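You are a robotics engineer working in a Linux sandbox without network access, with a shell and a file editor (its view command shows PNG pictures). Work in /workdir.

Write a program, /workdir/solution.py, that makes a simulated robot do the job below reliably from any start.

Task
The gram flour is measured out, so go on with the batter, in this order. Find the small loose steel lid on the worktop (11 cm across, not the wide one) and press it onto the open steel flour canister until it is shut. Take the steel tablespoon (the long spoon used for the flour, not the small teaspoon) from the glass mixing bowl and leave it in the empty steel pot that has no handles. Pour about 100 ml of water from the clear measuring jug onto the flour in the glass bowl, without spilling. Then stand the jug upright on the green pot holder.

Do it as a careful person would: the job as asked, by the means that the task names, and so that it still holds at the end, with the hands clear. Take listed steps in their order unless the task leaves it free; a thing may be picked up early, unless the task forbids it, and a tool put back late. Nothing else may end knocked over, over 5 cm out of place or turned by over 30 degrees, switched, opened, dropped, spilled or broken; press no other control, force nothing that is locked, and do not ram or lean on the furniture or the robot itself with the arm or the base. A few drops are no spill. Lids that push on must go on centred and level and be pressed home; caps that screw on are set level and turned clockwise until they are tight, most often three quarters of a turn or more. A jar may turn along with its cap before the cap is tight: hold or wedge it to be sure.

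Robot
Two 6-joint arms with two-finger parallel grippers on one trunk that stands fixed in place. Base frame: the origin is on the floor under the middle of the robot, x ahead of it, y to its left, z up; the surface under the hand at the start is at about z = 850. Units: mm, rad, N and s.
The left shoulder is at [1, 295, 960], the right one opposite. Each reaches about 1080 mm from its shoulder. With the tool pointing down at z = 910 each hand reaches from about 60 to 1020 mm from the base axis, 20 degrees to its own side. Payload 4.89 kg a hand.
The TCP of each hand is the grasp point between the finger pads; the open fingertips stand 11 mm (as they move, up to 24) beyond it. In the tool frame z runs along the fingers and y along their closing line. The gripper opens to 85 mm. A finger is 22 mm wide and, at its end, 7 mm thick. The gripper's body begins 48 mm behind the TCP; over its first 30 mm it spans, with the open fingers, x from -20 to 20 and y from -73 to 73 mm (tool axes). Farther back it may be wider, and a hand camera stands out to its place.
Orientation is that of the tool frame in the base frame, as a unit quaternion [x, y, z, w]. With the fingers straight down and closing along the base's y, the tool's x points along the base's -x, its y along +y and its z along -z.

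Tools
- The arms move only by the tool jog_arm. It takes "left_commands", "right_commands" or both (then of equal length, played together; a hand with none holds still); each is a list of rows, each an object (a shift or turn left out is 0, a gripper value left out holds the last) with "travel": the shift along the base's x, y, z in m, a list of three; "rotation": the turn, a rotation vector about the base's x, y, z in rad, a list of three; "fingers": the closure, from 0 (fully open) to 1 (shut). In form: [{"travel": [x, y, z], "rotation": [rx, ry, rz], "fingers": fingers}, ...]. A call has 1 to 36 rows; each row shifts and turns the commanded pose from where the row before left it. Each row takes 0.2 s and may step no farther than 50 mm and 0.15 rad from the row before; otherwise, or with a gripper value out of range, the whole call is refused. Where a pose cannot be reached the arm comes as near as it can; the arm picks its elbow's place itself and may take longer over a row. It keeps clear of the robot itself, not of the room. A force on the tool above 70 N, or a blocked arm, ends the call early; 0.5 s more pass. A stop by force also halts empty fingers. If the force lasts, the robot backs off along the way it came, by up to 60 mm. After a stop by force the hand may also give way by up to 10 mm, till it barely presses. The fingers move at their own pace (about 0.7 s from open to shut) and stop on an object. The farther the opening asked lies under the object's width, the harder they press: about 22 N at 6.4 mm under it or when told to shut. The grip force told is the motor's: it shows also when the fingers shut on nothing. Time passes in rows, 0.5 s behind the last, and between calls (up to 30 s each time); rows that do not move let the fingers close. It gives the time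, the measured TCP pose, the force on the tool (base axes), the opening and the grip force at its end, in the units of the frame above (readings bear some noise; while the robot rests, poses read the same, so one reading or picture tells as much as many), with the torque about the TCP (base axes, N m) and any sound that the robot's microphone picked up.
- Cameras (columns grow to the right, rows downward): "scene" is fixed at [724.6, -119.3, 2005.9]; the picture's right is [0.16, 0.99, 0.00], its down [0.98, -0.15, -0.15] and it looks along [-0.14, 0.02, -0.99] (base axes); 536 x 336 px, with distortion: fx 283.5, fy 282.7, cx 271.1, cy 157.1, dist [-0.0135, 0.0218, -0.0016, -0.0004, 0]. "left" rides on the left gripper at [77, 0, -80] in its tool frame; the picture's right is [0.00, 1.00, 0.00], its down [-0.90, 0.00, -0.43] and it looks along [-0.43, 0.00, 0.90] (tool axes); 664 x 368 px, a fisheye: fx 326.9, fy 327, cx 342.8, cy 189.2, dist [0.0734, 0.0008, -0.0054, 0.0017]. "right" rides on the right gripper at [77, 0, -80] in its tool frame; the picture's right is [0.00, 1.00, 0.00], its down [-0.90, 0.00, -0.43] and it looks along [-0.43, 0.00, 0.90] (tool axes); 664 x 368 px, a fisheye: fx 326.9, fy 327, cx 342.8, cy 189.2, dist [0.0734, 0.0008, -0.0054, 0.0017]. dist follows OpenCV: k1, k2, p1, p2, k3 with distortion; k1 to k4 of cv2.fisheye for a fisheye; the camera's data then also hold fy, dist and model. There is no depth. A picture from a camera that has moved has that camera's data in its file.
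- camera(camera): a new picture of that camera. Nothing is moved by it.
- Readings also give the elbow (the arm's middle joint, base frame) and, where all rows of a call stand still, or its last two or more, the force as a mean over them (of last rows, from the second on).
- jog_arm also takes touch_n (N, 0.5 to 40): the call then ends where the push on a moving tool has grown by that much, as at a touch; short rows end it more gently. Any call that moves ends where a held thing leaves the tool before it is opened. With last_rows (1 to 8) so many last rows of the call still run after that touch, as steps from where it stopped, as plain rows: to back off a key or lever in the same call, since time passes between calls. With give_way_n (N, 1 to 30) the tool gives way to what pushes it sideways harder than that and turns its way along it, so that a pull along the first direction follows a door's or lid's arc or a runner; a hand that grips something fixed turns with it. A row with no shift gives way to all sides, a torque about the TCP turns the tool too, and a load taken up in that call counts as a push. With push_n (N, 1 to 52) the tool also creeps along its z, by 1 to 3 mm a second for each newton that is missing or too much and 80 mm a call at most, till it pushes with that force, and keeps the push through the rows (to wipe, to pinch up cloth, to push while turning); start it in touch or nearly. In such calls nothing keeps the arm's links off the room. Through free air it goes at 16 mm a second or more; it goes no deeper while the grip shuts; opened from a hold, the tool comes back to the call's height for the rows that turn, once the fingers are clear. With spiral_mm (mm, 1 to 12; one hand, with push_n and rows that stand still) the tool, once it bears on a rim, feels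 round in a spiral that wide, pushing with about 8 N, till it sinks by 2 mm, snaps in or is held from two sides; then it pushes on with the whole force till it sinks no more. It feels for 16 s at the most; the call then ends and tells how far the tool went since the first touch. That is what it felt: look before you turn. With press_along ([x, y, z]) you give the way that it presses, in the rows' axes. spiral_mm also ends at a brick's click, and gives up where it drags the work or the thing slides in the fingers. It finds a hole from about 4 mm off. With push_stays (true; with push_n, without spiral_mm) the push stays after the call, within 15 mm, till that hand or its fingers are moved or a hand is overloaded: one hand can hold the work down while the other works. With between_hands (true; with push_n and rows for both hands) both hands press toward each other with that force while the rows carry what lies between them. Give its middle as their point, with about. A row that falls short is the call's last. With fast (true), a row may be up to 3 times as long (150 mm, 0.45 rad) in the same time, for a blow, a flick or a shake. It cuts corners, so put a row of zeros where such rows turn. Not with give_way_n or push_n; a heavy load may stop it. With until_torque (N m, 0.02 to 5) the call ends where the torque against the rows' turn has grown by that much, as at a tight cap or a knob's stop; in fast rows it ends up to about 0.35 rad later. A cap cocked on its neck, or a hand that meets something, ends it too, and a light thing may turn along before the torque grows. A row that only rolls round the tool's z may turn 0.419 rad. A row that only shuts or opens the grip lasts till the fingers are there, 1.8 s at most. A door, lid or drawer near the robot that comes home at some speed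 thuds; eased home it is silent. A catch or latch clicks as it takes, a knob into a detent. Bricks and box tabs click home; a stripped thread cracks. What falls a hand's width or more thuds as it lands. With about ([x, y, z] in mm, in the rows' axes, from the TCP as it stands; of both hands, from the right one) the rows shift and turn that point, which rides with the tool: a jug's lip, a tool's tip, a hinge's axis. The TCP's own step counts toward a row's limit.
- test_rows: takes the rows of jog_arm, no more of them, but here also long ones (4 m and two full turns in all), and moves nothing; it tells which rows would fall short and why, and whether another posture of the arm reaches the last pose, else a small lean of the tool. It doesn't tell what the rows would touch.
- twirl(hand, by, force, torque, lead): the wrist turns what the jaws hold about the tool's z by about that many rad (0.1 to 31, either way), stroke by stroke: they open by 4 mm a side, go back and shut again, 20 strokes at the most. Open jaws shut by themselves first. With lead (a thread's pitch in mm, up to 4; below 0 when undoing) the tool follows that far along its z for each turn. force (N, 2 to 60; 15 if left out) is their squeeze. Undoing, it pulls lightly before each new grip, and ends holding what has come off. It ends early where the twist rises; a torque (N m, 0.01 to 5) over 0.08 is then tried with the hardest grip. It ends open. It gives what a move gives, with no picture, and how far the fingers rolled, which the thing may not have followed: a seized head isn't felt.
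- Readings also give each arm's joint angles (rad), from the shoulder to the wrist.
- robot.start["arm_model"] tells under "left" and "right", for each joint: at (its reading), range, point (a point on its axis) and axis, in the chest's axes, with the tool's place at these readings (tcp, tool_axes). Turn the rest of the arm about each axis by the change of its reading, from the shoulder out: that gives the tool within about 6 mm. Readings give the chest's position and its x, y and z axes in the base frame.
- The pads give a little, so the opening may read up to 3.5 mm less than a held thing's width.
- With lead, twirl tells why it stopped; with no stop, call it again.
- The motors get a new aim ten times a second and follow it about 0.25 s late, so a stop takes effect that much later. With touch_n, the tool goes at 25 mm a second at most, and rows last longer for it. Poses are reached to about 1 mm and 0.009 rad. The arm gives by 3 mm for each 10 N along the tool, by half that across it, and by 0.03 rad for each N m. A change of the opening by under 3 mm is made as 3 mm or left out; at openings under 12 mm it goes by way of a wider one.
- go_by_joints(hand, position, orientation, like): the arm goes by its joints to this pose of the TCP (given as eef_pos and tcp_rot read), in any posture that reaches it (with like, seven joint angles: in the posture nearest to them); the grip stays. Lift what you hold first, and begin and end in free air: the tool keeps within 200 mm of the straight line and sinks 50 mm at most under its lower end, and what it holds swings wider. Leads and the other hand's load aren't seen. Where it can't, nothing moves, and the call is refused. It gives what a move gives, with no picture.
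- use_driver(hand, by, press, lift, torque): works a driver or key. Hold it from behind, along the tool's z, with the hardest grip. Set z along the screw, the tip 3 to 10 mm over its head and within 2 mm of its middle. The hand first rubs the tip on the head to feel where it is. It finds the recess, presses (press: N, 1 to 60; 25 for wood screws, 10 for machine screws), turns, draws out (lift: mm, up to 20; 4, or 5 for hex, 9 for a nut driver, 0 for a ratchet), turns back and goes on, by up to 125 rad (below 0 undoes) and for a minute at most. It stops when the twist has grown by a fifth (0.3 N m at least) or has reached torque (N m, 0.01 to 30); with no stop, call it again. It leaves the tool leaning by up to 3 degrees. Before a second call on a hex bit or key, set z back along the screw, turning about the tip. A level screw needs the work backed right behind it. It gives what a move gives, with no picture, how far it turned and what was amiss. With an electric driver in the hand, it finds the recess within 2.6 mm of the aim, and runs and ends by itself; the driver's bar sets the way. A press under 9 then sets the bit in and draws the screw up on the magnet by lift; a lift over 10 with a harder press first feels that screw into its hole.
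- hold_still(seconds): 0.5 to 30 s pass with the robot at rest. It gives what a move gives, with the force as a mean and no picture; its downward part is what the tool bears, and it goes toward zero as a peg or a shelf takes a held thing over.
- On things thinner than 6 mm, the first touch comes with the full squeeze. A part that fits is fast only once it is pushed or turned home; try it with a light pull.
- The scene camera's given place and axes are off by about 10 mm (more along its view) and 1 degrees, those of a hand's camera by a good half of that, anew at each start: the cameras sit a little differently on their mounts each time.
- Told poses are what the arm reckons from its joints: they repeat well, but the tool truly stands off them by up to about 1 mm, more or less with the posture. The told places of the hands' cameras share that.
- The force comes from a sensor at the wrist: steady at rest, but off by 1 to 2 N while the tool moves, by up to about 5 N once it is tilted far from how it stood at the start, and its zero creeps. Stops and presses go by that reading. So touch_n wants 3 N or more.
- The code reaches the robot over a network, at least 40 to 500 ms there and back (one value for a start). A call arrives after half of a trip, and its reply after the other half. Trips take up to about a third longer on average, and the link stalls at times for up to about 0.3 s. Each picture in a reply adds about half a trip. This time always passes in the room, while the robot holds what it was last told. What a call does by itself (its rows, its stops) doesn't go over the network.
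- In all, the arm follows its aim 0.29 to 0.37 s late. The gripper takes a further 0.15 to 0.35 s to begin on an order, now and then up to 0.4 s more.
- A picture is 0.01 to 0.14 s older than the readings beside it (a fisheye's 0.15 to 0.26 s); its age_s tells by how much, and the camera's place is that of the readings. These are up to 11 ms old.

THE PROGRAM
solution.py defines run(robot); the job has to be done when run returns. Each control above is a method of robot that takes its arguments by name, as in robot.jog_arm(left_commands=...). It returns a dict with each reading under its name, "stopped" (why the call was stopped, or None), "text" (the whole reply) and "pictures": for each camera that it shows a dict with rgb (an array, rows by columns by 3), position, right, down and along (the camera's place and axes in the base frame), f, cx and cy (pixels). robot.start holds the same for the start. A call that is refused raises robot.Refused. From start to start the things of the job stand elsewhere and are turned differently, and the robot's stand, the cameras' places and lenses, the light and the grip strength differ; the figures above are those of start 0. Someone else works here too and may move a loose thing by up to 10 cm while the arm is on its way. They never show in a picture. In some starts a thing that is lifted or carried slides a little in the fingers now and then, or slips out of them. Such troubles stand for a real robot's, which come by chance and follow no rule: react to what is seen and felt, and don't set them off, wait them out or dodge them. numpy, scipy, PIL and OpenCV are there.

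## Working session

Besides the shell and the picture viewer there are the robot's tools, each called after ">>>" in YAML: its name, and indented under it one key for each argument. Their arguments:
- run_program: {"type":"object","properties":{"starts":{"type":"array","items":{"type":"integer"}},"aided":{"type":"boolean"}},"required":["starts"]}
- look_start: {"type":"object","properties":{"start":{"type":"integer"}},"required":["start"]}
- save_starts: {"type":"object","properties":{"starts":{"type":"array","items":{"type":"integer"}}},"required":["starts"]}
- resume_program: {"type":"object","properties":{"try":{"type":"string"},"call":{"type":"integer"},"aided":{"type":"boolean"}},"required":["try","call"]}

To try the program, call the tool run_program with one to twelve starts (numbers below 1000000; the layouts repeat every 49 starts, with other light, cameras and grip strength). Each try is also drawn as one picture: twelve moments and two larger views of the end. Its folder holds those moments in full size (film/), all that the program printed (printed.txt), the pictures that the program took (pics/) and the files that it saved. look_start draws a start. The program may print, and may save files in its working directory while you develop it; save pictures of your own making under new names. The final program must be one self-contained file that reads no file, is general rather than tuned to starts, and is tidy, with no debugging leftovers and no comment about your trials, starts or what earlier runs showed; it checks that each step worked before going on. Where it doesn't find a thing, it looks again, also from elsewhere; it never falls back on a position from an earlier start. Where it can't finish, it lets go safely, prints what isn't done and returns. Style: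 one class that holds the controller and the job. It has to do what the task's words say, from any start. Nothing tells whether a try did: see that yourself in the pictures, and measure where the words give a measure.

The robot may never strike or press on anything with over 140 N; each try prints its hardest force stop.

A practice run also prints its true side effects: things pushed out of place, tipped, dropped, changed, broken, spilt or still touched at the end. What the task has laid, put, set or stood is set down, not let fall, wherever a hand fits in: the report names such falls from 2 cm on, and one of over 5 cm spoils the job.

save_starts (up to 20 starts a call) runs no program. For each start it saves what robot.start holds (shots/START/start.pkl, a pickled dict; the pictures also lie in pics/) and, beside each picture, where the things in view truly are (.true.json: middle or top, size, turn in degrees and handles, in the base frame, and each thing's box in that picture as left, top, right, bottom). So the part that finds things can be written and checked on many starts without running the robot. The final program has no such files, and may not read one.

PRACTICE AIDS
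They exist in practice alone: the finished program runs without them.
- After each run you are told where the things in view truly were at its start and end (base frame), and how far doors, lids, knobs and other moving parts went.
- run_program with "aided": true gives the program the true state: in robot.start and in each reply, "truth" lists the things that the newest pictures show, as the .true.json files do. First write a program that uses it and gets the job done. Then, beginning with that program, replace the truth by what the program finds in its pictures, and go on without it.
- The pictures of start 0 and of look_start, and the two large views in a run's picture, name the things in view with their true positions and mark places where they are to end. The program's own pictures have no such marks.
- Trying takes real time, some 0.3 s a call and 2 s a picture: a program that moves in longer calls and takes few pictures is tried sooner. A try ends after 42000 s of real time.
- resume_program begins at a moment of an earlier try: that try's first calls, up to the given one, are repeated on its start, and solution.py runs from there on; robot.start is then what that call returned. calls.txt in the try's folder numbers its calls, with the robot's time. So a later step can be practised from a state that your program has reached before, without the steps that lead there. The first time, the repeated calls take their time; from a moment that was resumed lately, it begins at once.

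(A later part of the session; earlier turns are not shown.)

>>> run_program:
  starts: [132,134,138,116,125,114]
  aided: true

```text
start 132: the program ran to its end; ended at 807 s after 400 calls; force stops 0; side effects: none; picture: runs/036_start132/film.png
truly, at the start (base frame, mm): gram flour canister middle [406.0, 104.0, 912.0], turned 77.0 degrees; steel tablespoon middle [868.0, -117.0, 905.0], turned -152.0 degrees; small steel pot middle [420.0, -113.0, 894.0], turned 30.0 degrees; measuring jug middle [715.0, -265.0, 922.0], turned -125.0 degrees; glass mixing bowl middle [902.0, -81.0, 890.0], turned -90.0 degrees; pot holder middle [414.0, -378.0, 856.0], turned 168.0 degrees; ladle middle [600.0, -50.0, 894.0], turned -86.0 degrees; gram flour canister lid middle [440.0, 310.0, 859.0], turned -90.0 degrees
truly, at the end (base frame, mm): gram flour canister middle [381.0, 142.0, 912.0], turned 85.0 degrees; steel tablespoon middle [868.0, -117.0, 905.0], turned -152.0 degrees; small steel pot middle [420.0, -113.0, 894.0], turned 30.0 degrees; measuring jug middle [715.0, -265.0, 922.0], turned -125.0 degrees; glass mixing bowl middle [902.0, -81.0, 890.0], turned -90.0 degrees; pot holder middle [414.0, -378.0, 856.0], turned 168.0 degrees
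truly, parts that move: kitchen scale tare button slides from 0 (shut) to 2 (open) mm: -0 at the start, -0 to -0 on the way, -0 at the end; top brown cabinet drawer slides from 0 (shut) to 575 (open) mm: 0 at the start, 0 to 0 on the way, 0 at the end

start 134: the program ran to its end; ended at 786 s after 455 calls; force stops 0; side effects: besan tin was pushed out of place; picture: runs/036_start134/film.png
truly, at the start (base frame, mm): gram flour canister middle [435.0, 208.0, 912.0], turned 36.0 degrees; steel tablespoon middle [968.0, -67.0, 905.0], turned -152.0 degrees; small steel pot middle [469.0, -33.0, 894.0], turned 103.0 degrees; measuring jug middle [834.0, -247.0, 922.0], turned -179.0 degrees; glass mixing bowl middle [1002.0, -31.0, 890.0], turned -90.0 degrees; pot holder middle [564.0, -300.0, 856.0], turned 121.0 degrees; ladle middle [700.0, 0.0, 894.0], turned -86.0 degrees; gram flour canister lid middle [540.0, 360.0, 859.0], turned -90.0 degrees; big burner knob middle [656.0, -540.0, 906.0], turned to 0.0 degrees (shut 0.0, open 170.0)
truly, at the end (base frame, mm): gram flour canister middle [409.0, 248.0, 912.0], turned 72.0 degrees; steel tablespoon middle [968.0, -67.0, 905.0], turned -152.0 degrees; small steel pot middle [469.0, -33.0, 894.0], turned 103.0 degrees; measuring jug middle [834.0, -247.0, 922.0], turned -179.0 degrees; glass mixing bowl middle [1002.0, -31.0, 890.0], turned -90.0 degrees; pot holder middle [564.0, -300.0, 856.0], turned 121.0 degrees
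truly, parts that move: big burner knob turns from 0 (shut) to 170 (open) degrees: 0 at the start, 0 to 0 on the way, 0 at the end; kitchen scale tare button slides from 0 (shut) to 2 (open) mm: -0 at the start, -0 to -0 on the way, -0 at the end; top brown cabinet drawer slides from 0 (shut) to 575 (open) mm: 0 at the start, 0 to 0 on the way, 0 at the end; second brown cabinet drawer slides from 0 (shut) to 575 (open) mm: 0 at the start, 0 to 0 on the way, 0 at the end

start 138: the program ran to its end; ended at 904 s after 444 calls; force stops 0; side effects: besan tin was pushed out of place; picture: runs/036_start138/film.png
truly, at the start (base frame, mm): gram flour canister middle [563.0, 69.0, 912.0], turned -10.0 degrees; steel tablespoon middle [968.0, -167.0, 905.0], turned -152.0 degrees; small steel pot middle [451.0, -122.0, 894.0], turned 19.0 degrees; measuring jug middle [819.0, -356.0, 922.0], turned 164.0 degrees; glass mixing bowl middle [1002.0, -131.0, 890.0], turned -90.0 degrees; pot holder middle [536.0, -422.0, 856.0], turned 164.0 degrees; gram flour canister lid middle [540.0, 260.0, 859.0], turned -90.0 degrees; teaspoon middle [550.0, 450.0, 857.0], turned -90.0 degrees; spice box lid middle [745.0, 310.0, 857.0], turned -90.0 degrees; chopped onion bowl middle [800.0, 100.0, 868.0], turned -90.0 degrees; chopped green chilli bowl middle [795.0, 5.0, 868.0], turned -90.0 degrees
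truly, at the end (base frame, mm): gram flour canister middle [513.0, 94.0, 912.0], turned 0.0 degrees; steel tablespoon middle [968.0, -167.0, 905.0], turned -152.0 degrees; small steel pot middle [451.0, -122.0, 894.0], turned 19.0 degrees; measuring jug middle [819.0, -356.0, 922.0], turned 164.0 degrees; glass mixing bowl middle [1002.0, -131.0, 890.0], turned -90.0 degrees; pot holder middle [536.0, -422.0, 856.0], turned 164.0 degrees
truly, parts that move: kitchen scale tare button slides from 0 (shut) to 2 (open) mm: -0 at the start, -0 to -0 on the way, -0 at the end

start 116: the program ran to its end; ended at 729 s after 401 calls; force stops 0; side effects: none; picture: runs/036_start116/film.png
truly, at the start (base frame, mm): gram flour canister middle [443.0, 166.0, 912.0], turned 15.0 degrees; steel tablespoon middle [868.0, -67.0, 905.0], turned -152.0 degrees; small steel pot middle [416.0, -35.0, 894.0], turned 51.0 degrees; measuring jug middle [715.0, -215.0, 922.0], turned -125.0 degrees; glass mixing bowl middle [902.0, -31.0, 890.0], turned -90.0 degrees; pot holder middle [450.0, -310.0, 856.0], turned 179.0 degrees; ladle middle [600.0, 0.0, 894.0], turned -86.0 degrees; gram flour canister lid middle [440.0, 360.0, 859.0], turned -90.0 degrees; chopped onion bowl middle [700.0, 200.0, 868.0], turned -90.0 degrees; chopped green chilli bowl middle [695.0, 105.0, 868.0], turned -90.0 degrees; big burner knob middle [556.0, -540.0, 906.0], turned to 0.0 degrees (shut 0.0, open 170.0); steel kadai pan middle [745.0, -540.0, 1036.0], turned -65.0 degrees; spice box lid middle [645.0, 410.0, 857.0], turned -90.0 degrees; chopped coriander bowl middle [705.0, 10.0, 868.0], turned -90.0 degrees; big burner pan support middle [745.0, -540.0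, 964.0], turned -90.0 degrees
truly, at the end (base frame, mm): gram flour canister middle [411.0, 188.0, 912.0], turned 21.0 degrees; steel tablespoon middle [868.0, -67.0, 905.0], turned -152.0 degrees; small steel pot middle [416.0, -35.0, 894.0], turned 51.0 degrees; measuring jug middle [715.0, -215.0, 922.0], turned -125.0 degrees; glass mixing bowl middle [902.0, -31.0, 890.0], turned -90.0 degrees; pot holder middle [450.0, -310.0, 856.0], turned 179.0 degrees
truly, parts that move: big burner knob turns from 0 (shut) to 170 (open) degrees: 0 at the start, 0 to 0 on the way, 0 at the end; kitchen scale tare button slides from 0 (shut) to 2 (open) mm: -0 at the start, -0 to -0 on the way, -0 at the end; top brown cabinet drawer slides from 0 (shut) to 575 (open) mm: 0 at the start, 0 to 0 on the way, 0 at the end

start 125: the program ran to its end; ended at 819 s after 462 calls; force stops 0; side effects: besan tin was pushed out of place; picture: runs/036_start125/film.png
truly, at the start (base frame, mm): gram flour canister middle [455.0, 70.0, 912.0], turned 5.0 degrees; steel tablespoon middle [868.0, -167.0, 905.0], turned -152.0 degrees; small steel pot middle [385.0, -116.0, 894.0], turned -54.0 degrees; measuring jug middle [907.0, -347.0, 922.0], turned 87.0 degrees; glass mixing bowl middle [902.0, -131.0, 890.0], turned -90.0 degrees; pot holder middle [413.0, -407.0, 856.0], turned -104.0 degrees; ladle middle [600.0, -100.0, 894.0], turned -86.0 degrees; chopped coriander bowl middle [705.0, -90.0, 868.0], turned -90.0 degrees
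truly, at the end (base frame, mm): gram flour canister middle [408.0, 110.0, 912.0], turned 3.0 degrees; steel tablespoon middle [868.0, -167.0, 905.0], turned -152.0 degrees; small steel pot middle [385.0, -116.0, 894.0], turned -54.0 degrees; measuring jug middle [907.0, -347.0, 922.0], turned 87.0 degrees; glass mixing bowl middle [902.0, -131.0, 890.0], turned -90.0 degrees; pot holder middle [413.0, -407.0, 856.0], turned -104.0 degrees
truly, parts that move: kitchen scale tare button slides from 0 (shut) to 2 (open) mm: -0 at the start, -0 to -0 on the way, -0 at the end; top brown cabinet drawer slides from 0 (shut) to 575 (open) mm: 0 at the start, 0 to 0 on the way, 0 at the end; second brown cabinet drawer slides from 0 (shut) to 575 (open) mm: 0 at the start, 0 to 0 on the way, 0 at the end

start 114: the program ran to its end; ended at 955 s after 489 calls; force stops 0; side effects: none; picture: runs/036_start114/film.png
truly, at the start (base frame, mm): gram flour canister middle [447.0, 164.0, 912.0], turned -122.0 degrees; steel tablespoon middle [968.0, -117.0, 905.0], turned -152.0 degrees; small steel pot middle [450.0, -87.0, 894.0], turned -165.0 degrees; measuring jug middle [815.0, -265.0, 922.0], turned -125.0 degrees; glass mixing bowl middle [1002.0, -81.0, 890.0], turned -90.0 degrees; pot holder middle [481.0, -292.0, 856.0], turned -90.0 degrees; gram flour canister lid middle [540.0, 310.0, 859.0], turned -90.0 degrees; chopped onion bowl middle [800.0, 150.0, 868.0], turned -90.0 degrees; chopped green chilli bowl middle [795.0, 55.0, 868.0], turned -90.0 degrees; spice box lid middle [745.0, 360.0, 857.0], turned -90.0 degrees; ladle middle [700.0, -50.0, 894.0], turned -86.0 degrees; teaspoon middle [550.0, 500.0, 857.0], turned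 -90.0 degrees
truly, at the end (base frame, mm): gram flour canister middle [427.0, 202.0, 912.0], turned -129.0 degrees; steel tablespoon middle [968.0, -117.0, 905.0], turned -152.0 degrees; small steel pot middle [450.0, -87.0, 894.0], turned -165.0 degrees; measuring jug middle [815.0, -265.0, 922.0], turned -125.0 degrees; glass mixing bowl middle [1002.0, -81.0, 890.0], turned -90.0 degrees; pot holder middle [481.0, -292.0, 856.0], turned -90.0 degrees
truly, parts that move: kitchen scale tare button slides from 0 (shut) to 2 (open) mm: -0 at the start, -0 to -0 on the way, -0 at the end; top brown cabinet drawer slides from 0 (shut) to 575 (open) mm: 0 at the start, 0 to 0 on the way, 0 at the end; second brown cabinet drawer slides from 0 (shut) to 575 (open) mm: 0 at the start, 0 to 0 on the way, 0 at the end
```

```bash
cd /workdir/runs; for v in V0 V1 V2; do echo "$v total $(cat 036_*/trials.txt | grep -c "^$v") clean $(cat 036_*/trials.txt | grep "^$v" | grep -vc BACK)"; done; grep -E "BACK|LIFT|FAIL|D:[3-9]|D:1[0-9]" 036_*/trials.txt | sed 's/036_start//;s/.trials.txt:/ /' | cut -c1-230; grep -c NONE 036_*/trials.txt
```

```text
V0 total 24 clean 20
V1 total 23 clean 23
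V2 total 23 clean 13
114 V2 OK   err  0.1  1.0 -0.2 rel 11>12 0.5 4:3.9 c0 l4 BACK (0.0 c0) 4:1.3 3:0.3 2:0.6 1:-0.2 0:1.0 D:0.6 l1
114 LIFTED T[441, 177, 923] y-123 t0 -3.6
114 LIFTED T[440, 177, 920] y-123 t1 -3.7
114 V0 OK   err  0.0  0.0 -0.8 rel 11>10 -0.2 4:-0.0 3:0.7 2:-0.1 1:0.5 0:2.9 D:10.7 l5
114 V1 OK   err -0.3  0.0 -0.9 rel 12>13 -0.0 4:-0.7 3:0.1 2:-1.2 1:-0.3 0:0.2 D:3.8 l2
114 LIFTED T[433, 187, 922] y-123 t1 -3.8
114 V2 FAIL err  0.7 -0.1 -0.2 rel 11>11 -0.2 4:0.6 3:6.5 c0 l3 BACK (-3.1 c1) WEDGE p10.2 r6.9 c0 l4 l4
114 LIFTED T[436, 183, 922] y-123 t2 -3.6
114 V1 OK   err -0.1 -0.8 -0.9 rel 11>10 -0.3 4:-1.0 3:-0.9 2:-0.1 1:-0.6 0:-0.2 D:4.6 l2
114 LIFTED T[432, 190, 923] y-126 t0 -4.1
114 V0 OK   err -0.3  0.4 -0.5 rel 11>10 0.1 4:-0.2 3:0.6 2:0.5 1:2.8 0:3.5 c0 l3 BACK (-0.1 c0) 1:1.8 0:5.1 c0 l3 BACK (0.5 c0) 1:1.2 0:3.0 D:15.8 l6
114 TAKE FAILED
116 V1 OK   err -0.7 -0.6 -1.4 rel 11>12 -0.4 4:-0.4 3:-0.2 2:-1.5 1:-1.0 0:-0.2 D:14.6 l3
116 LIFTED T[418, 184, 920] y18 t0 -4.2
116 LIFTED T[419, 184, 920] y18 t0 -3.6
116 V2 FAIL err  0.5  0.3 -0.5 rel 11>11 -1.2 4:0.8 3:1.9 2:7.5 c1 l4 BACK (-0.2 c0) 3:4.2 c0 l4 BACK (-3.0 c1) WEDGE p10.4 r8.0 c0 l4 l4
116 LIFTED T[417, 182, 922] y19 t3 -3.9
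116 V2 FAIL err -0.3  0.2 -0.9 rel 10>10 -0.8 4:-1.1 3:3.9 c0 l5 BACK (-3.5 c1) WEDGE p11.5 r7.9 c0 l5 l5
116 LIFTED T[413, 186, 921] y21 t3 -3.5
125 V0 FAIL err  0.4  0.5 -0.6 rel 12>10 0.8 4:0.0 3:2.1 2:1.5 1:4.8 c0 l1 BACK (2.4 c0) 2:0.3 1:4.3 c0 l1 BACK (0.7 c0) 2:0.4 1:1.9 0:5.5 c0 l4 BACK (0.9 c0) l1
125 LIFTED T[442, 83, 923] y3 t0 -4.1
125 LIFTED T[441, 83, 920] y3 t1 -3.5
125 V2 FAIL err  1.0 -0.4 -0.0 rel 12>13 -0.2 4:1.2 3:7.1 c0 l4 BACK (-0.8 c0) 4:4.5 c0 l4 BACK (-1.1 c0) 4:4.8 c0 l4 BACK (-1.8 c0) l5
125 V0 OK   err  0.5 -0.2 -0.3 rel 11>10 0.8 4:0.8 3:1.6 2:0.5 1:2.5 0:4.7 c0 l3 BACK (0.8 c0) 1:0.9 0:2.9 D:16.6 l5
125 V2 OK   err  1.1 -0.3 -0.6 rel 11>10 0.1 4:0.4 3:0.5 2:0.8 1:-0.5 0:0.9 D:3.3 l1
125 V2 OK   err  0.6  0.1 -0.6 rel 11>12 -0.9 4:0.2 3:4.8 c0 l4 BACK (0.0 c0) 4:0.4 3:-0.3 2:-1.3 1:-0.7 0:-0.8 D:-1.1 l1
132 V2 OK   err -0.6  0.0 -0.2 rel 10>14 0.0 4:0.5 3:5.9 c0 l5 BACK (0.1 c0) 4:0.6 3:0.1 2:0.3 1:0.7 0:0.3 D:0.6 l0
132 V2 FAIL err -0.1 -0.3 -0.8 rel 12>12 0.1 4:0.6 3:5.7 c0 l4 BACK (0.2 c0) 4:-0.4 3:5.2 c0 l4 BACK (-2.8 c1) WEDGE p-0.1 r-0.1 c0 l1 l1
132 V0 OK   err -0.1 -0.5 -0.7 rel 10>14 -1.3 4:-0.6 3:-0.6 2:-0.4 1:-0.3 0:0.3 D:12.1 l4
132 LIFTED T[383, 141, 921] y84 t3 -3.6
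134 V0 OK   err -1.1 -0.3 -1.2 rel 11>15 -0.5 4:0.6 3:-0.3 2:3.0 c0 l1 BACK (-0.4 c0) 3:0.0 2:-0.1 1:0.0 0:0.6 D:0.6 l1
134 V1 OK   err -0.5 -0.5 -0.2 rel 11>12 -1.3 4:-0.4 3:-1.0 2:-1.1 1:-0.5 0:-1.5 D:11.1 l2
134 LIFTED T[424, 231, 920] y52 t0 -4.4
134 LIFTED T[424, 231, 920] y52 t0 -4.8
134 V2 FAIL err  0.4 -1.1 -0.6 rel 11>12 1.0 4:2.6 3:6.5 c1 l4 BACK (-0.4 c0) 4:3.5 c1 l5 BACK (-2.5 c0) WEDGE p14.3 r13.1 c0 l5 l5
138 V0 OK   err -0.2 -1.2 -1.5 rel 12>12 -1.1 4:0.4 3:-0.3 2:-0.8 1:-0.5 0:-0.2 D:3.7 l2
138 V0 OK   err  0.4 -0.0 -1.0 rel 12>12 -0.8 4:-0.1 3:-0.2 2:0.2 1:1.9 0:2.3 D:13.7 l8
138 V2 FAIL err -0.5 -0.7 -0.7 rel 10>10 0.0 4:0.3 3:0.1 2:3.6 c0 l4 BACK (-2.5 c1) WEDGE p9.9 r10.4 c0 l5 l5
138 V0 OK   err -1.8  0.7 -0.9 rel 12>12 0.9 4:-0.2 3:0.4 2:0.8 1:0.3 0:0.8 D:5.7 l2
138 LIFTED T[529, 83, 923] y-5 t0 -3.3
138 LIFTED T[528, 84, 920] y-4 t2 -2.9
138 V1 OK   err -0.8  0.4 -0.9 rel 12>12 0.5 4:-0.3 3:-0.6 2:-1.0 1:-0.1 0:-0.5 D:4.6 l2
138 LIFTED T[515, 93, 922] y-3 t1 -3.7
036_start114/trials.txt:3
036_start116/trials.txt:0
036_start125/trials.txt:1
036_start132/trials.txt:0
036_start134/trials.txt:1
036_start138/trials.txt:1
```

```bash
cd /workdir; ls; ls dev; wc -l dev/main.py
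```

```text
dev
pics
runs
shots
solution.py
start0
viz
a1.py
base.py
build.py
common.py
core.py
e1.py
e2.py
e3.py
e33.py
e34.py
e4.py
e5.py
e6.py
e7.py
e8.py
e9.py
ed.py
j1.py
k1.py
k10.py
k11.py
k12.py
k2.py
k3.py
k4.py
k5.py
k6.py
k7.py
k8.py
k9.py
kin.py
main.py
main_023.py
main_029.py
main_032.py
mounts.pkl
o1.py
psi.py
psi2.py
r1.py
reach.py
reach2.py
rep.sh
t1.py
t2.py
t3.py
t4.py
t5.py
tab.py
tail.py
u1.py
u2.py
u3.py
u4.py
u5.py
u6.py
u7.py
u8.py
v1.py
v2.py
v3.py
v4.py
v5.py
v6.pkl
v6.py
v7.pkl
v7.py
v8.pkl
v8.py
vis.py
x1.py
x2.py
x3.py
x4.py
x5.py
x6.py
1211 dev/main.py
```

```bash
cd /workdir/dev; sed -n 1,420p main.py
```

```text
"""Shuts the flour canister, moves the tablespoon into the pot, pours 100 ml of
water onto the flour and stands the jug on the pot holder.

Lengths are in mm and angles in degrees; places are in the robot's base frame.
A pose is a pair of a position and a rotation matrix.
"""
from contextlib import suppress

import cv2
import numpy as np
from scipy.ndimage import gaussian_filter1d
from scipy.optimize import least_squares
from scipy.spatial.transform import Rotation

X, Y, Z = np.eye(3)
HANDS = ("left", "right")
SHOULDER = {"left": np.array([60.0, 420.0, 960.0]), "right": np.array([60.0, -420.0, 960.0])}
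CAMERA = np.array([77.0, 0.0, -80.0])  # in the tool frame
GAZE = 18.5  # from the tool's axis to a line of sight that is clear of the fingers
TOP = 850.0  # the worktop

HEIGHT = {"lid": 15.0, "canister": 125.0, "pot": 88.0, "bowl": 80.6, "jug": 145.5, "pot holder": 12.0}
RIMS = {"lid": (36.3, 53.6), "canister": (50.9,), "pot": (66.8, 77.8), "bowl": (91.0,), "jug": (59.2,)}  # radii
# How each thing looks from above, ring by ring: feature, height, inner and outer radius, weight.
LOOKS = {
    "lid": [("edge", 15, 54, 56, 1), ("edge", 17, 34, 36, 0.3), ("bright", 16, 0, 52, 1),
            ("bright", 16, 61, 72, -1), ("yellow", 16, 0, 52, -1)],
    "canister": [("edge", 125, 51, 53, 1), ("yellow", 125, 0, 48, 1), ("yellow", 125, 57, 66, -0.5),
                 ("bright", 125, 0, 48, -0.3), ("green", 125, 0, 48, -1), ("red", 125, 0, 48, -1)],
    "pot": [("edge", 88, 77, 79, 1), ("edge", 88, 68, 70, 0.5), ("bright", 88, 71, 77, 1),
            ("bright", 88, 84, 92, -0.5), ("yellow", 88, 0, 75, -1), ("green", 88, 0, 75, -1)],
    "bowl": [("edge", 81, 88, 92, 1), ("yellow", 35, 25, 55, 1), ("bright", 35, 0, 55, 1),
             ("bright", 35, 70, 85, -0.5)],
    "jug": [("edge", 145, 58, 61, 1), ("edge", 45, 47, 52, 1), ("pale", 45, 0, 42, 1),
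            ("bright", 45, 0, 42, -0.5), ("bright", 45, 58, 80, -1), ("pale", 45, 75, 95, -1)],
    "pot holder": [("green", 12, 0, 90, 1), ("green", 12, 115, 140, -1)],
}
# The least likeness, and the least share of its rims on edges, for a thing to count as seen.
LEAST = {"lid": (1.1, 0.55), "canister": (0.6, 0.6), "pot": (0.85, 0.4), "bowl": (1.3, 0.55),
         "jug": (0.1, 0.5), "pot holder": (0.55, 0.0)}

LID_GRIP = (48.0, 15.5)  # a TCP's distance from the held lid's axis, and its height over the lid's lower edge
LID_LEAN = 16.0  # of each hand, away from the other
LID_TILT = 8.0  # at which the lid is hooked over the rim
JUG_LIP = np.array([73.5, 0.0, 145.0])  # in the jug's frame: x toward the spout, z up from its foot
POUR_WAY = -100.0  # the spout's bearing at which the right arm reaches through the whole pour
POUR_ML = 100.0
SLACK = 1.5  # a pinch on the jug that has thinned by this much is no longer safe


# Geometry

def unit(v):
    return np.asarray(v, float) / np.linalg.norm(v)


def heading(degrees):
    return np.array([np.cos(np.radians(degrees)), np.sin(np.radians(degrees)), 0.0])


def bearing(v):
    return np.degrees(np.arctan2(v[1], v[0]))


def wrapped(degrees):
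    return (degrees + 180) % 360 - 180


def at_height(p, z):
    return np.array([p[0], p[1], z], float)


def apart(p, q):
    """The distance between two places as seen from above."""
    return np.hypot(p[0] - q[0], p[1] - q[1])


def turned(axis, degrees):
    return Rotation.from_rotvec(np.radians(degrees) * np.asarray(axis, float)).as_matrix()


def rotvec(R):
    return Rotation.from_matrix(R).as_rotvec()


def frame(z, x):
    z = unit(z)
    x = unit(x - z * (z @ x))
    return np.column_stack([x, np.cross(z, x), z])


def leaning(side, degrees):
    """The tool pointing down with its camera on that side, its wrist leaning that way by so much."""
    return turned(np.cross(Z, heading(side)), degrees) @ frame(-Z, heading(side))


def backed(pose, distance):
    return pose[0] - distance * pose[1][:, 2], pose[1]


def raised(pose, distance):
    return pose[0] + distance * Z, pose[1]


def posture(hand, p, R):
    """For a tool pose: the arm's stretch (817 mm at most), its last joint's angle (rad) and its wrist link."""
    side = 1.0 if hand == "left" else -1.0
    wrist = p - 241.8 * R[:, 2] - SHOULDER[hand]
    swing = bearing(wrist) + side * np.degrees(np.arcsin(133.6 / max(np.hypot(*wrist[:2]), 140.0)))
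    across = heading(swing + 90.0)
    link = unit(np.cross(R[:, 2], across))
    stretch = np.linalg.norm(wrist - 99.8 * link + side * 133.6 * across)
    return stretch, np.arctan2(link @ R[:, 1], -link @ R[:, 0]), link


def leeway(hand, poses):
    """How far, in about mm, the arm stays from the limits of its reach and roll along these poses."""
    stretch, roll = np.array([posture(hand, *pose)[:2] for pose in poses]).T
    widest = max(np.abs(roll).max(), np.abs(np.diff(roll)).max(initial=0))
    nearest = min(apart(backed(pose, 241.8)[0], SHOULDER[hand]) for pose in poses)
    return min(805 - stretch.max(), nearest - 200, 100 * (3.0 - widest))


def homeward(hand, p):
    return bearing(SHOULDER[hand] - p)


def viewpoint(hand, target, distance, side, slant):
    """A tool pose within reach whose camera sees the target, as nearly as may be from the side and slant asked."""
    options = [(more, share) for more in range(-42, 45, 3) for share in (1, 0.75, 0.5, 0.25, 0)]
    for more, share in sorted(options, key=lambda option: max(option[0], -3 * option[0]) + 30 * (1 - option[1])):
        way, angle = homeward(hand, target) + share * side, np.clip(slant + more, 0, 55)
        R = leaning(way, angle - GAZE)
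        p = target + distance * turned(np.cross(Z, heading(way)), angle) @ Z - R @ CAMERA
        if leeway(hand, [(p, R)]) > 8:
            return p, R
    return None


def shares(count, ease=False, rest=0):
    """The parts of a way that are done after each row, with rows of rest at the end."""
    count = max(1, int(np.ceil(count * (1.6 if ease else 1))))
    u = np.arange(1, count + 1) / count
    return np.r_[(1 - np.cos(np.pi * u)) / 2 if ease else u, np.ones(rest)]


def rows_between(a, b, step, turn):
    """How many rows of so many mm and rad lie between two poses."""
    return max(np.linalg.norm(b[0] - a[0]) / step, np.linalg.norm(rotvec(b[1] @ a[1].T)) / turn)


def straight(start, goal, parts):
    """The poses at these parts of the straight way from one pose to another."""
    shift, turn = goal[0] - start[0], rotvec(goal[1] @ start[1].T)
    return [(start[0] + u * shift, Rotation.from_rotvec(u * turn).as_matrix() @ start[1]) for u in parts]


def sweep(hand, start, goal, count):
    """Poses on a straight way that turn the tool the way round that its last joint allows."""
    (p0, R0), (p1, R1) = start, goal
    roll0, roll1 = posture(hand, p0, R0)[1], posture(hand, p1, R1)[1]
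    path = []
    for u in shares(count):
        p, z, roll = p0 + u * (p1 - p0), unit(R0[:, 2] + u * (R1[:, 2] - R0[:, 2])), roll0 + u * (roll1 - roll0)
        link = posture(hand, p, frame(z, X))[2]
        path.append((p, frame(z, -np.cos(roll) * link - np.sin(roll) * np.cross(z, link))))
    return path


# Pictures

def make_view(picture):
    """A picture with its camera's axes and the colour and edge maps that the finders use."""
    rgb = cv2.GaussianBlur(picture["rgb"].astype(np.float32), (0, 0), 0.6)
    red, green, blue = np.moveaxis(rgb, 2, 0)
    white = float(np.clip(np.percentile(rgb.mean(2), 98), 130, 255))
    grey, value = rgb.mean(2) / white, rgb.max(2) + 30
    dv, du = np.gradient(grey)

    def edges(least):
        gain = 1 / (du * du + dv * dv + least ** 2)
        return cv2.GaussianBlur(np.dstack([(du * du - dv * dv) * gain, 2 * du * dv * gain]), (0, 0), 1.2)

    midtone = np.clip(1 - np.abs(np.log(np.maximum(grey, 0.01) / 0.4)) / 0.8, 0, 1)
    greenness = np.clip((green - np.maximum(red, blue)) / value / 0.15, 0, 1)
    return dict(picture, axes=np.column_stack([picture[k] for k in ("right", "down", "along")]),
                grey=grey, blue=picture["rgb"][..., 2].astype(np.float32) / white,
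                edges=edges(0.008), sharp_edges=edges(0.1 * (grey + 0.15)),
                bright=np.clip((grey - 0.2) / 0.35, 0, 1) * (1 - greenness),
                pale=midtone * np.clip(1.5 - 8 * np.ptp(rgb, axis=2) / value, 0, 1),
                yellow=np.clip((np.minimum(red, green) - blue) / value / 0.2, 0, 1),
                green=greenness,
                red=np.clip((red - np.maximum(green, blue)) / value / 0.25, 0, 1))


def remounted(view, mount):
    """The view with its camera shifted and turned in its own axes."""
    axes = view["axes"]
    return dict(view, position=view["position"] + axes @ mount[:3], axes=axes @ turned(mount[3:6], 1))


def project(view, points):
    x, y, z = np.moveaxis((points - view["position"]) @ view["axes"], -1, 0)
    k = view["dist"]
    if view["model"] == "fisheye":
        r = np.hypot(x, y) + 1e-9
        angle = np.arctan2(r, z)
        scale = angle * np.polyval([*k[::-1], 1], angle ** 2) / r
        u, v = x * scale, y * scale
    else:
        x, y = x / z, y / z
        r2 = x * x + y * y
        scale = np.polyval([k[4], k[1], k[0], 1], r2)
        u = x * scale + 2 * k[2] * x * y + k[3] * (r2 + 2 * x * x)
        v = y * scale + 2 * k[3] * x * y + k[2] * (r2 + 2 * y * y)
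    return np.stack([view["f"] * u + view["cx"], view["fy"] * v + view["cy"]], -1)


def pick(image, pixels):
    """The image's values at a table of pixels."""
    return np.concatenate([cv2.remap(image, pixels[first:first + 30000].astype(np.float32), None, cv2.INTER_LINEAR,
                                     borderMode=cv2.BORDER_REPLICATE) for first in range(0, len(pixels), 30000)])


def inside(view, pixels):
    height, width = view["grey"].shape
    return ((pixels > 1) & (pixels < [width - 2, height - 2])).all(-1)


def ring(centre, radius, height=0.0, side=0.0, half=178.0):
    """Points on a level circle over a centre, or on its arc to both sides of a bearing."""
    angles = np.radians(np.linspace(side - half, side + half, round(half / 2) + 1))
    return centre + np.column_stack([radius * np.cos(angles), radius * np.sin(angles), np.full_like(angles, height)])


def likeness(view, name, centre, half, cell):
    """A map of how much the worktop round a centre looks like the thing, and the places of the map's cells."""
    pad = int(max(term[3] for term in LOOKS[name]) / cell) + 3
    steps = np.arange(-int(half / cell) - pad, int(half / cell) + pad + 1) * cell
    gx, gy = np.meshgrid(centre[0] + steps, centre[1] + steps, indexing="ij")
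    kx, ky = np.meshgrid(*[np.arange(-pad, pad + 1) * cell] * 2, indexing="ij")
    radius = np.hypot(kx, ky) + 1e-9
    score = 0
    for feature, height, inner, outer, weight in LOOKS[name]:
        pixels = project(view, np.dstack([gx, gy, np.full_like(gx, centre[2] + height)]))
        seen = inside(view, pixels).astype(np.float32)
        band = np.clip(np.minimum(radius - inner, outer - radius) / cell + 1, 0, 1)
        band /= band.sum()
        if feature == "edge":
            dx, dy = np.gradient(cv2.GaussianBlur(pick(view["grey"], pixels), (0, 0), 0.7))
            gain = seen / (dx * dx + dy * dy + 0.012 ** 2)
            term = (cv2.filter2D((dx * dx - dy * dy) * gain, -1, band * (kx * kx - ky * ky) / radius ** 2)
                    + cv2.filter2D(2 * dx * dy * gain, -1, band * 2 * kx * ky / radius ** 2))
        else:
            term = cv2.filter2D(pick(view[feature], pixels) * seen, -1, band)
        score = score + weight * term / np.maximum(cv2.filter2D(seen, -1, band), 0.7)
    core = np.s_[pad:-pad, pad:-pad]
    return score[core], np.dstack([gx, gy, np.full_like(gx, centre[2])])[core]


def candidates(views, name, centre, half, cell, count):
    """The likeliest places of a thing, each with its likeness."""
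    maps = [likeness(view, name, centre, half, cell) for view in views]
    score, places = np.mean([score for score, _ in maps], axis=0), maps[0][1]
    found = []
    for _ in range(count):
        best = np.unravel_index(score.argmax(), score.shape)
        found.append((score[best], places[best]))
        score[np.linalg.norm(places - places[best], axis=2) < 50] = -9
    return found


def alignment(view, curves, edges="edges"):
    """How well the picture's edges run along each of these curves, from -1 to 1."""
    pixels = project(view, curves)
    tangent = np.gradient(pixels, axis=-2)
    angle = 2 * np.arctan2(tangent[..., 1], tangent[..., 0])
    grain = pick(view[edges], pixels)
    return -((grain[..., 0] * np.cos(angle) + grain[..., 1] * np.sin(angle)) * inside(view, pixels)).mean(-1)


def trace(view, curve, reach, line):
    """The strongest edges (or thin bright lines) near a curve: their pixels, normals and clearness."""
    pixels = project(view, curve)
    tangent = np.gradient(pixels, axis=0)
    tangent /= np.linalg.norm(tangent, axis=1, keepdims=True) + 1e-9
    normal = tangent[:, ::-1] * [1, -1]
    offsets = np.arange(-reach - 4, reach + 4.01, 0.25)
    strip = pixels[:, None] + offsets[:, None] * normal[:, None]
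    image = view["blue" if line else "grey"]
    profile = np.mean([pick(image, strip + s * tangent[:, None]) for s in (-1.5, 0, 1.5)], axis=0)
    if line:
        profile = gaussian_filter1d(profile, 2, axis=1)
        middle, before, after = profile[:, 16:-16], profile[:, 6:-26], profile[:, 26:-6]
        energy = np.maximum(middle - np.maximum(before, after) / 2 - (before + after) / 4, 0) / 3
    else:
        energy = gaussian_filter1d(np.abs(np.gradient(profile, 0.25, axis=1)), 4.5, axis=1)[:, 16:-16]
    offsets = offsets[16:-16]
    best = (energy * (1 - 0.3 * (offsets / reach) ** 2)).argmax(1)
    strength = energy[np.arange(len(best)), best]
    clear = strength ** 2 / (strength ** 2 + 0.012 ** 2) * inside(view, pixels) * (np.abs(offsets[best]) < reach)
    return pixels + offsets[best, None] * normal, normal, clear


def fit_edges(model, guess, spread, reaches=(6, 4, 2.5, 2.5), line=False):
    """Fits model(values) -> [(view, curve), ...] to the pictures.

    Gives the values and the share of the curves that lies on edges."""
    guess, spread = np.asarray(guess, float), np.asarray(spread, float)

    def gaps(x):
        return ((np.concatenate([project(view, curve) for view, curve in model(x)]) - found) * normal).sum(1)

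    def misfit(x):
        gap = gaps(x) * clear / (reach / 4)
        return np.r_[np.sign(gap) * np.sqrt(np.log1p(gap * gap)) * reach / 4, (x - guess) / spread]

    values = guess
    for reach in reaches:
        found, normal, clear = map(np.concatenate, zip(*[trace(*part, reach, line) for part in model(values)]))
        values = least_squares(misfit, values, x_scale=spread, max_nfev=12).x
    return values, np.mean(clear * (np.abs(gaps(values)) < 1.2))


# Finding things

def fit_rims(name, views, guess):
    """The foot of a round thing that stands near the guess, and how well its rims fit."""
    def rims(x):
        return [(view, ring(at_height(x, guess[2]), radius * x[2], HEIGHT[name]))
                for view in views for radius in RIMS[name]]

    values, quality = fit_edges(rims, (*guess[:2], 1), (5, 5, 0.02), (6, 6, 4, 2.5, 2.5), name == "canister")
    return at_height(values, guess[2]), quality * (abs(values[2] - 1) < 0.11)


def spot(name, views, guess, half=140):
    """Where the thing stands within so far of the guess, or None."""
    for score, place in candidates(views, name, guess, half, 1.25, 3):
        place, quality = fit_rims(name, views, place) if name in RIMS else (place, 1.0)
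        if score >= LEAST[name][0] and quality >= LEAST[name][1]:
            return place
    return None


def fit_mount(views, guess):
    """How a hand's camera truly sits, from views of the canister's rim; None if they don't agree."""
    radius, height = RIMS["canister"][0], HEIGHT["canister"]
    sightings = []
    for view in views:
        starts = [candidates([view], "canister", guess + up * Z, 45, 1.25, 1)[0][1] for up in range(-30, 31, 10)]
        foot, _ = max((fit_edges(lambda x: [(view, ring(x, radius, height))], start, (5, 5, 8), (8, 5, 3, 2.5), True)
                       for start in starts), key=lambda fit: fit[1])
        sightings.append((foot + height * Z - view["position"]) @ view["axes"])

    def misfit(x):
        cameras = [remounted(view, x) for view in views]
        rims = [camera["position"] + camera["axes"] @ seen for camera, seen in zip(cameras, sightings)]
        return np.r_[(np.array(rims) - at_height(x[6:], TOP + height)).ravel(), x[:3] / (6, 6, 10), x[3:6] / 0.6]

    rough = least_squares(misfit, np.r_[np.zeros(6), guess[:2]], loss="soft_l1")
    values, quality = fit_edges(
        lambda x: [(remounted(view, x), ring(at_height(x[6:], TOP), radius, height)) for view in views],
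        rough.x, (2, 2, 2, 0.2, 0.2, 0.2, 2, 2), (3, 2.5), True)
    return values[:6] if quality > 0.65 else None


def fit_lid(views, centre, tilt=np.zeros(3)):
    """From both hands' views: the middle of the lid's lower edge and its tilt (a rotation vector), or None."""
    def outline(x):
        Q = turned(at_height(x[3:5], 0), 1)
        curves = []
        for view in views:
            side = bearing(view["position"] - centre)
            middle = x[:3] + x[5] * heading(side + 90)  # the two cameras may disagree a little sideways
            curves += [(view, middle + ring(np.zeros(3), radius, height, side, half) @ Q.T)
                       for radius, height, half in ((36.7, 15.9, 128), (55.3, 15.3, 28), (56.0, 0.0, 24))]
        return curves

    shifts = np.mgrid[-4:4.1, -4:4.1, -7:7.1:0.7].reshape(3, -1).T
    guesses = []
    for lean in [np.zeros(3)] + [5 * heading(side) for side in range(0, 360, 60)]:
        guess = np.r_[centre, (tilt + lean)[:2], 0]
        score = sum(alignment(view, curve + shifts[:, None], "sharp_edges") for view, curve in outline(guess))
        guesses.append((score.max(), np.r_[centre + shifts[score.argmax()], guess[3:]]))
    values, quality = fit_edges(outline, max(guesses, key=lambda guess: guess[0])[1], (2, 2, 2, 2, 2, 1), (3, 2.5, 2.5))
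    return (values[:3], at_height(values[3:5], 0)) if quality > 0.51 else None


def handle_outline(tip, way, pitch, half_width=9.2):
    """The end of the spoon's handle, which rises by pitch toward its tip. Takes arrays of poses too."""
    arc, run = np.radians(np.arange(-90, 91, 22.5)), np.linspace(12, 42, 10)
    back = np.r_[run[::-1], 9.2 - 9.2 * np.cos(arc), run]
    aside = half_width * np.r_[-np.ones(10), np.sin(arc), np.ones(10)]
    way, pitch = np.radians(way)[..., None], np.radians(pitch)[..., None]
    level = back * np.cos(pitch)
    offsets = np.broadcast_arrays(-level * np.cos(way) - aside * np.sin(way),
                                  -level * np.sin(way) + aside * np.cos(way), -back * np.sin(pitch))
    return tip[..., None, :] + np.stack(offsets, -1)


def fit_handle(views, guess):
    """The tip, bearing and pitch of the spoon's handle near a guess of them, and how well they fit."""
    return fit_edges(lambda x: [(view, handle_outline(x[:3], x[3], x[4])) for view in views],
                     guess, (5, 5, 5, 5, 5), (7, 4, 2.5, 2.5))


def spot_handle(views, vessel, centre, sides=np.arange(0, 360, 1.5)):
    """The tip, bearing and pitch of a spoon's handle that sticks out over a vessel's rim, or None."""
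    side, beyond, skew, slope = (grid.ravel() for grid in np.meshgrid(
        sides, np.arange(14, 60, 5.0), np.arange(-27, 28, 9.0), (0.5, 0.77)))
    radius = RIMS[vessel][-1] + beyond
    tips = centre + np.column_stack([radius * np.cos(np.radians(side)), radius * np.sin(np.radians(side)),
                                     HEIGHT[vessel] + slope * beyond])
    score = 0
    for view in views:
        edge, within, around = (handle_outline(tips, side + skew, 26.0, width) for width in (9.2, 4, 14))
        contrast = pick(view["bright"], project(view, within)) - pick(view["bright"], project(view, around))
        score = score + alignment(view, edge) + 0.5 * contrast.mean(1)
    fits = [fit_handle(views, np.r_[tips[i], side[i] + skew[i], 26]) for i in np.argsort(-score)[:3]]
```

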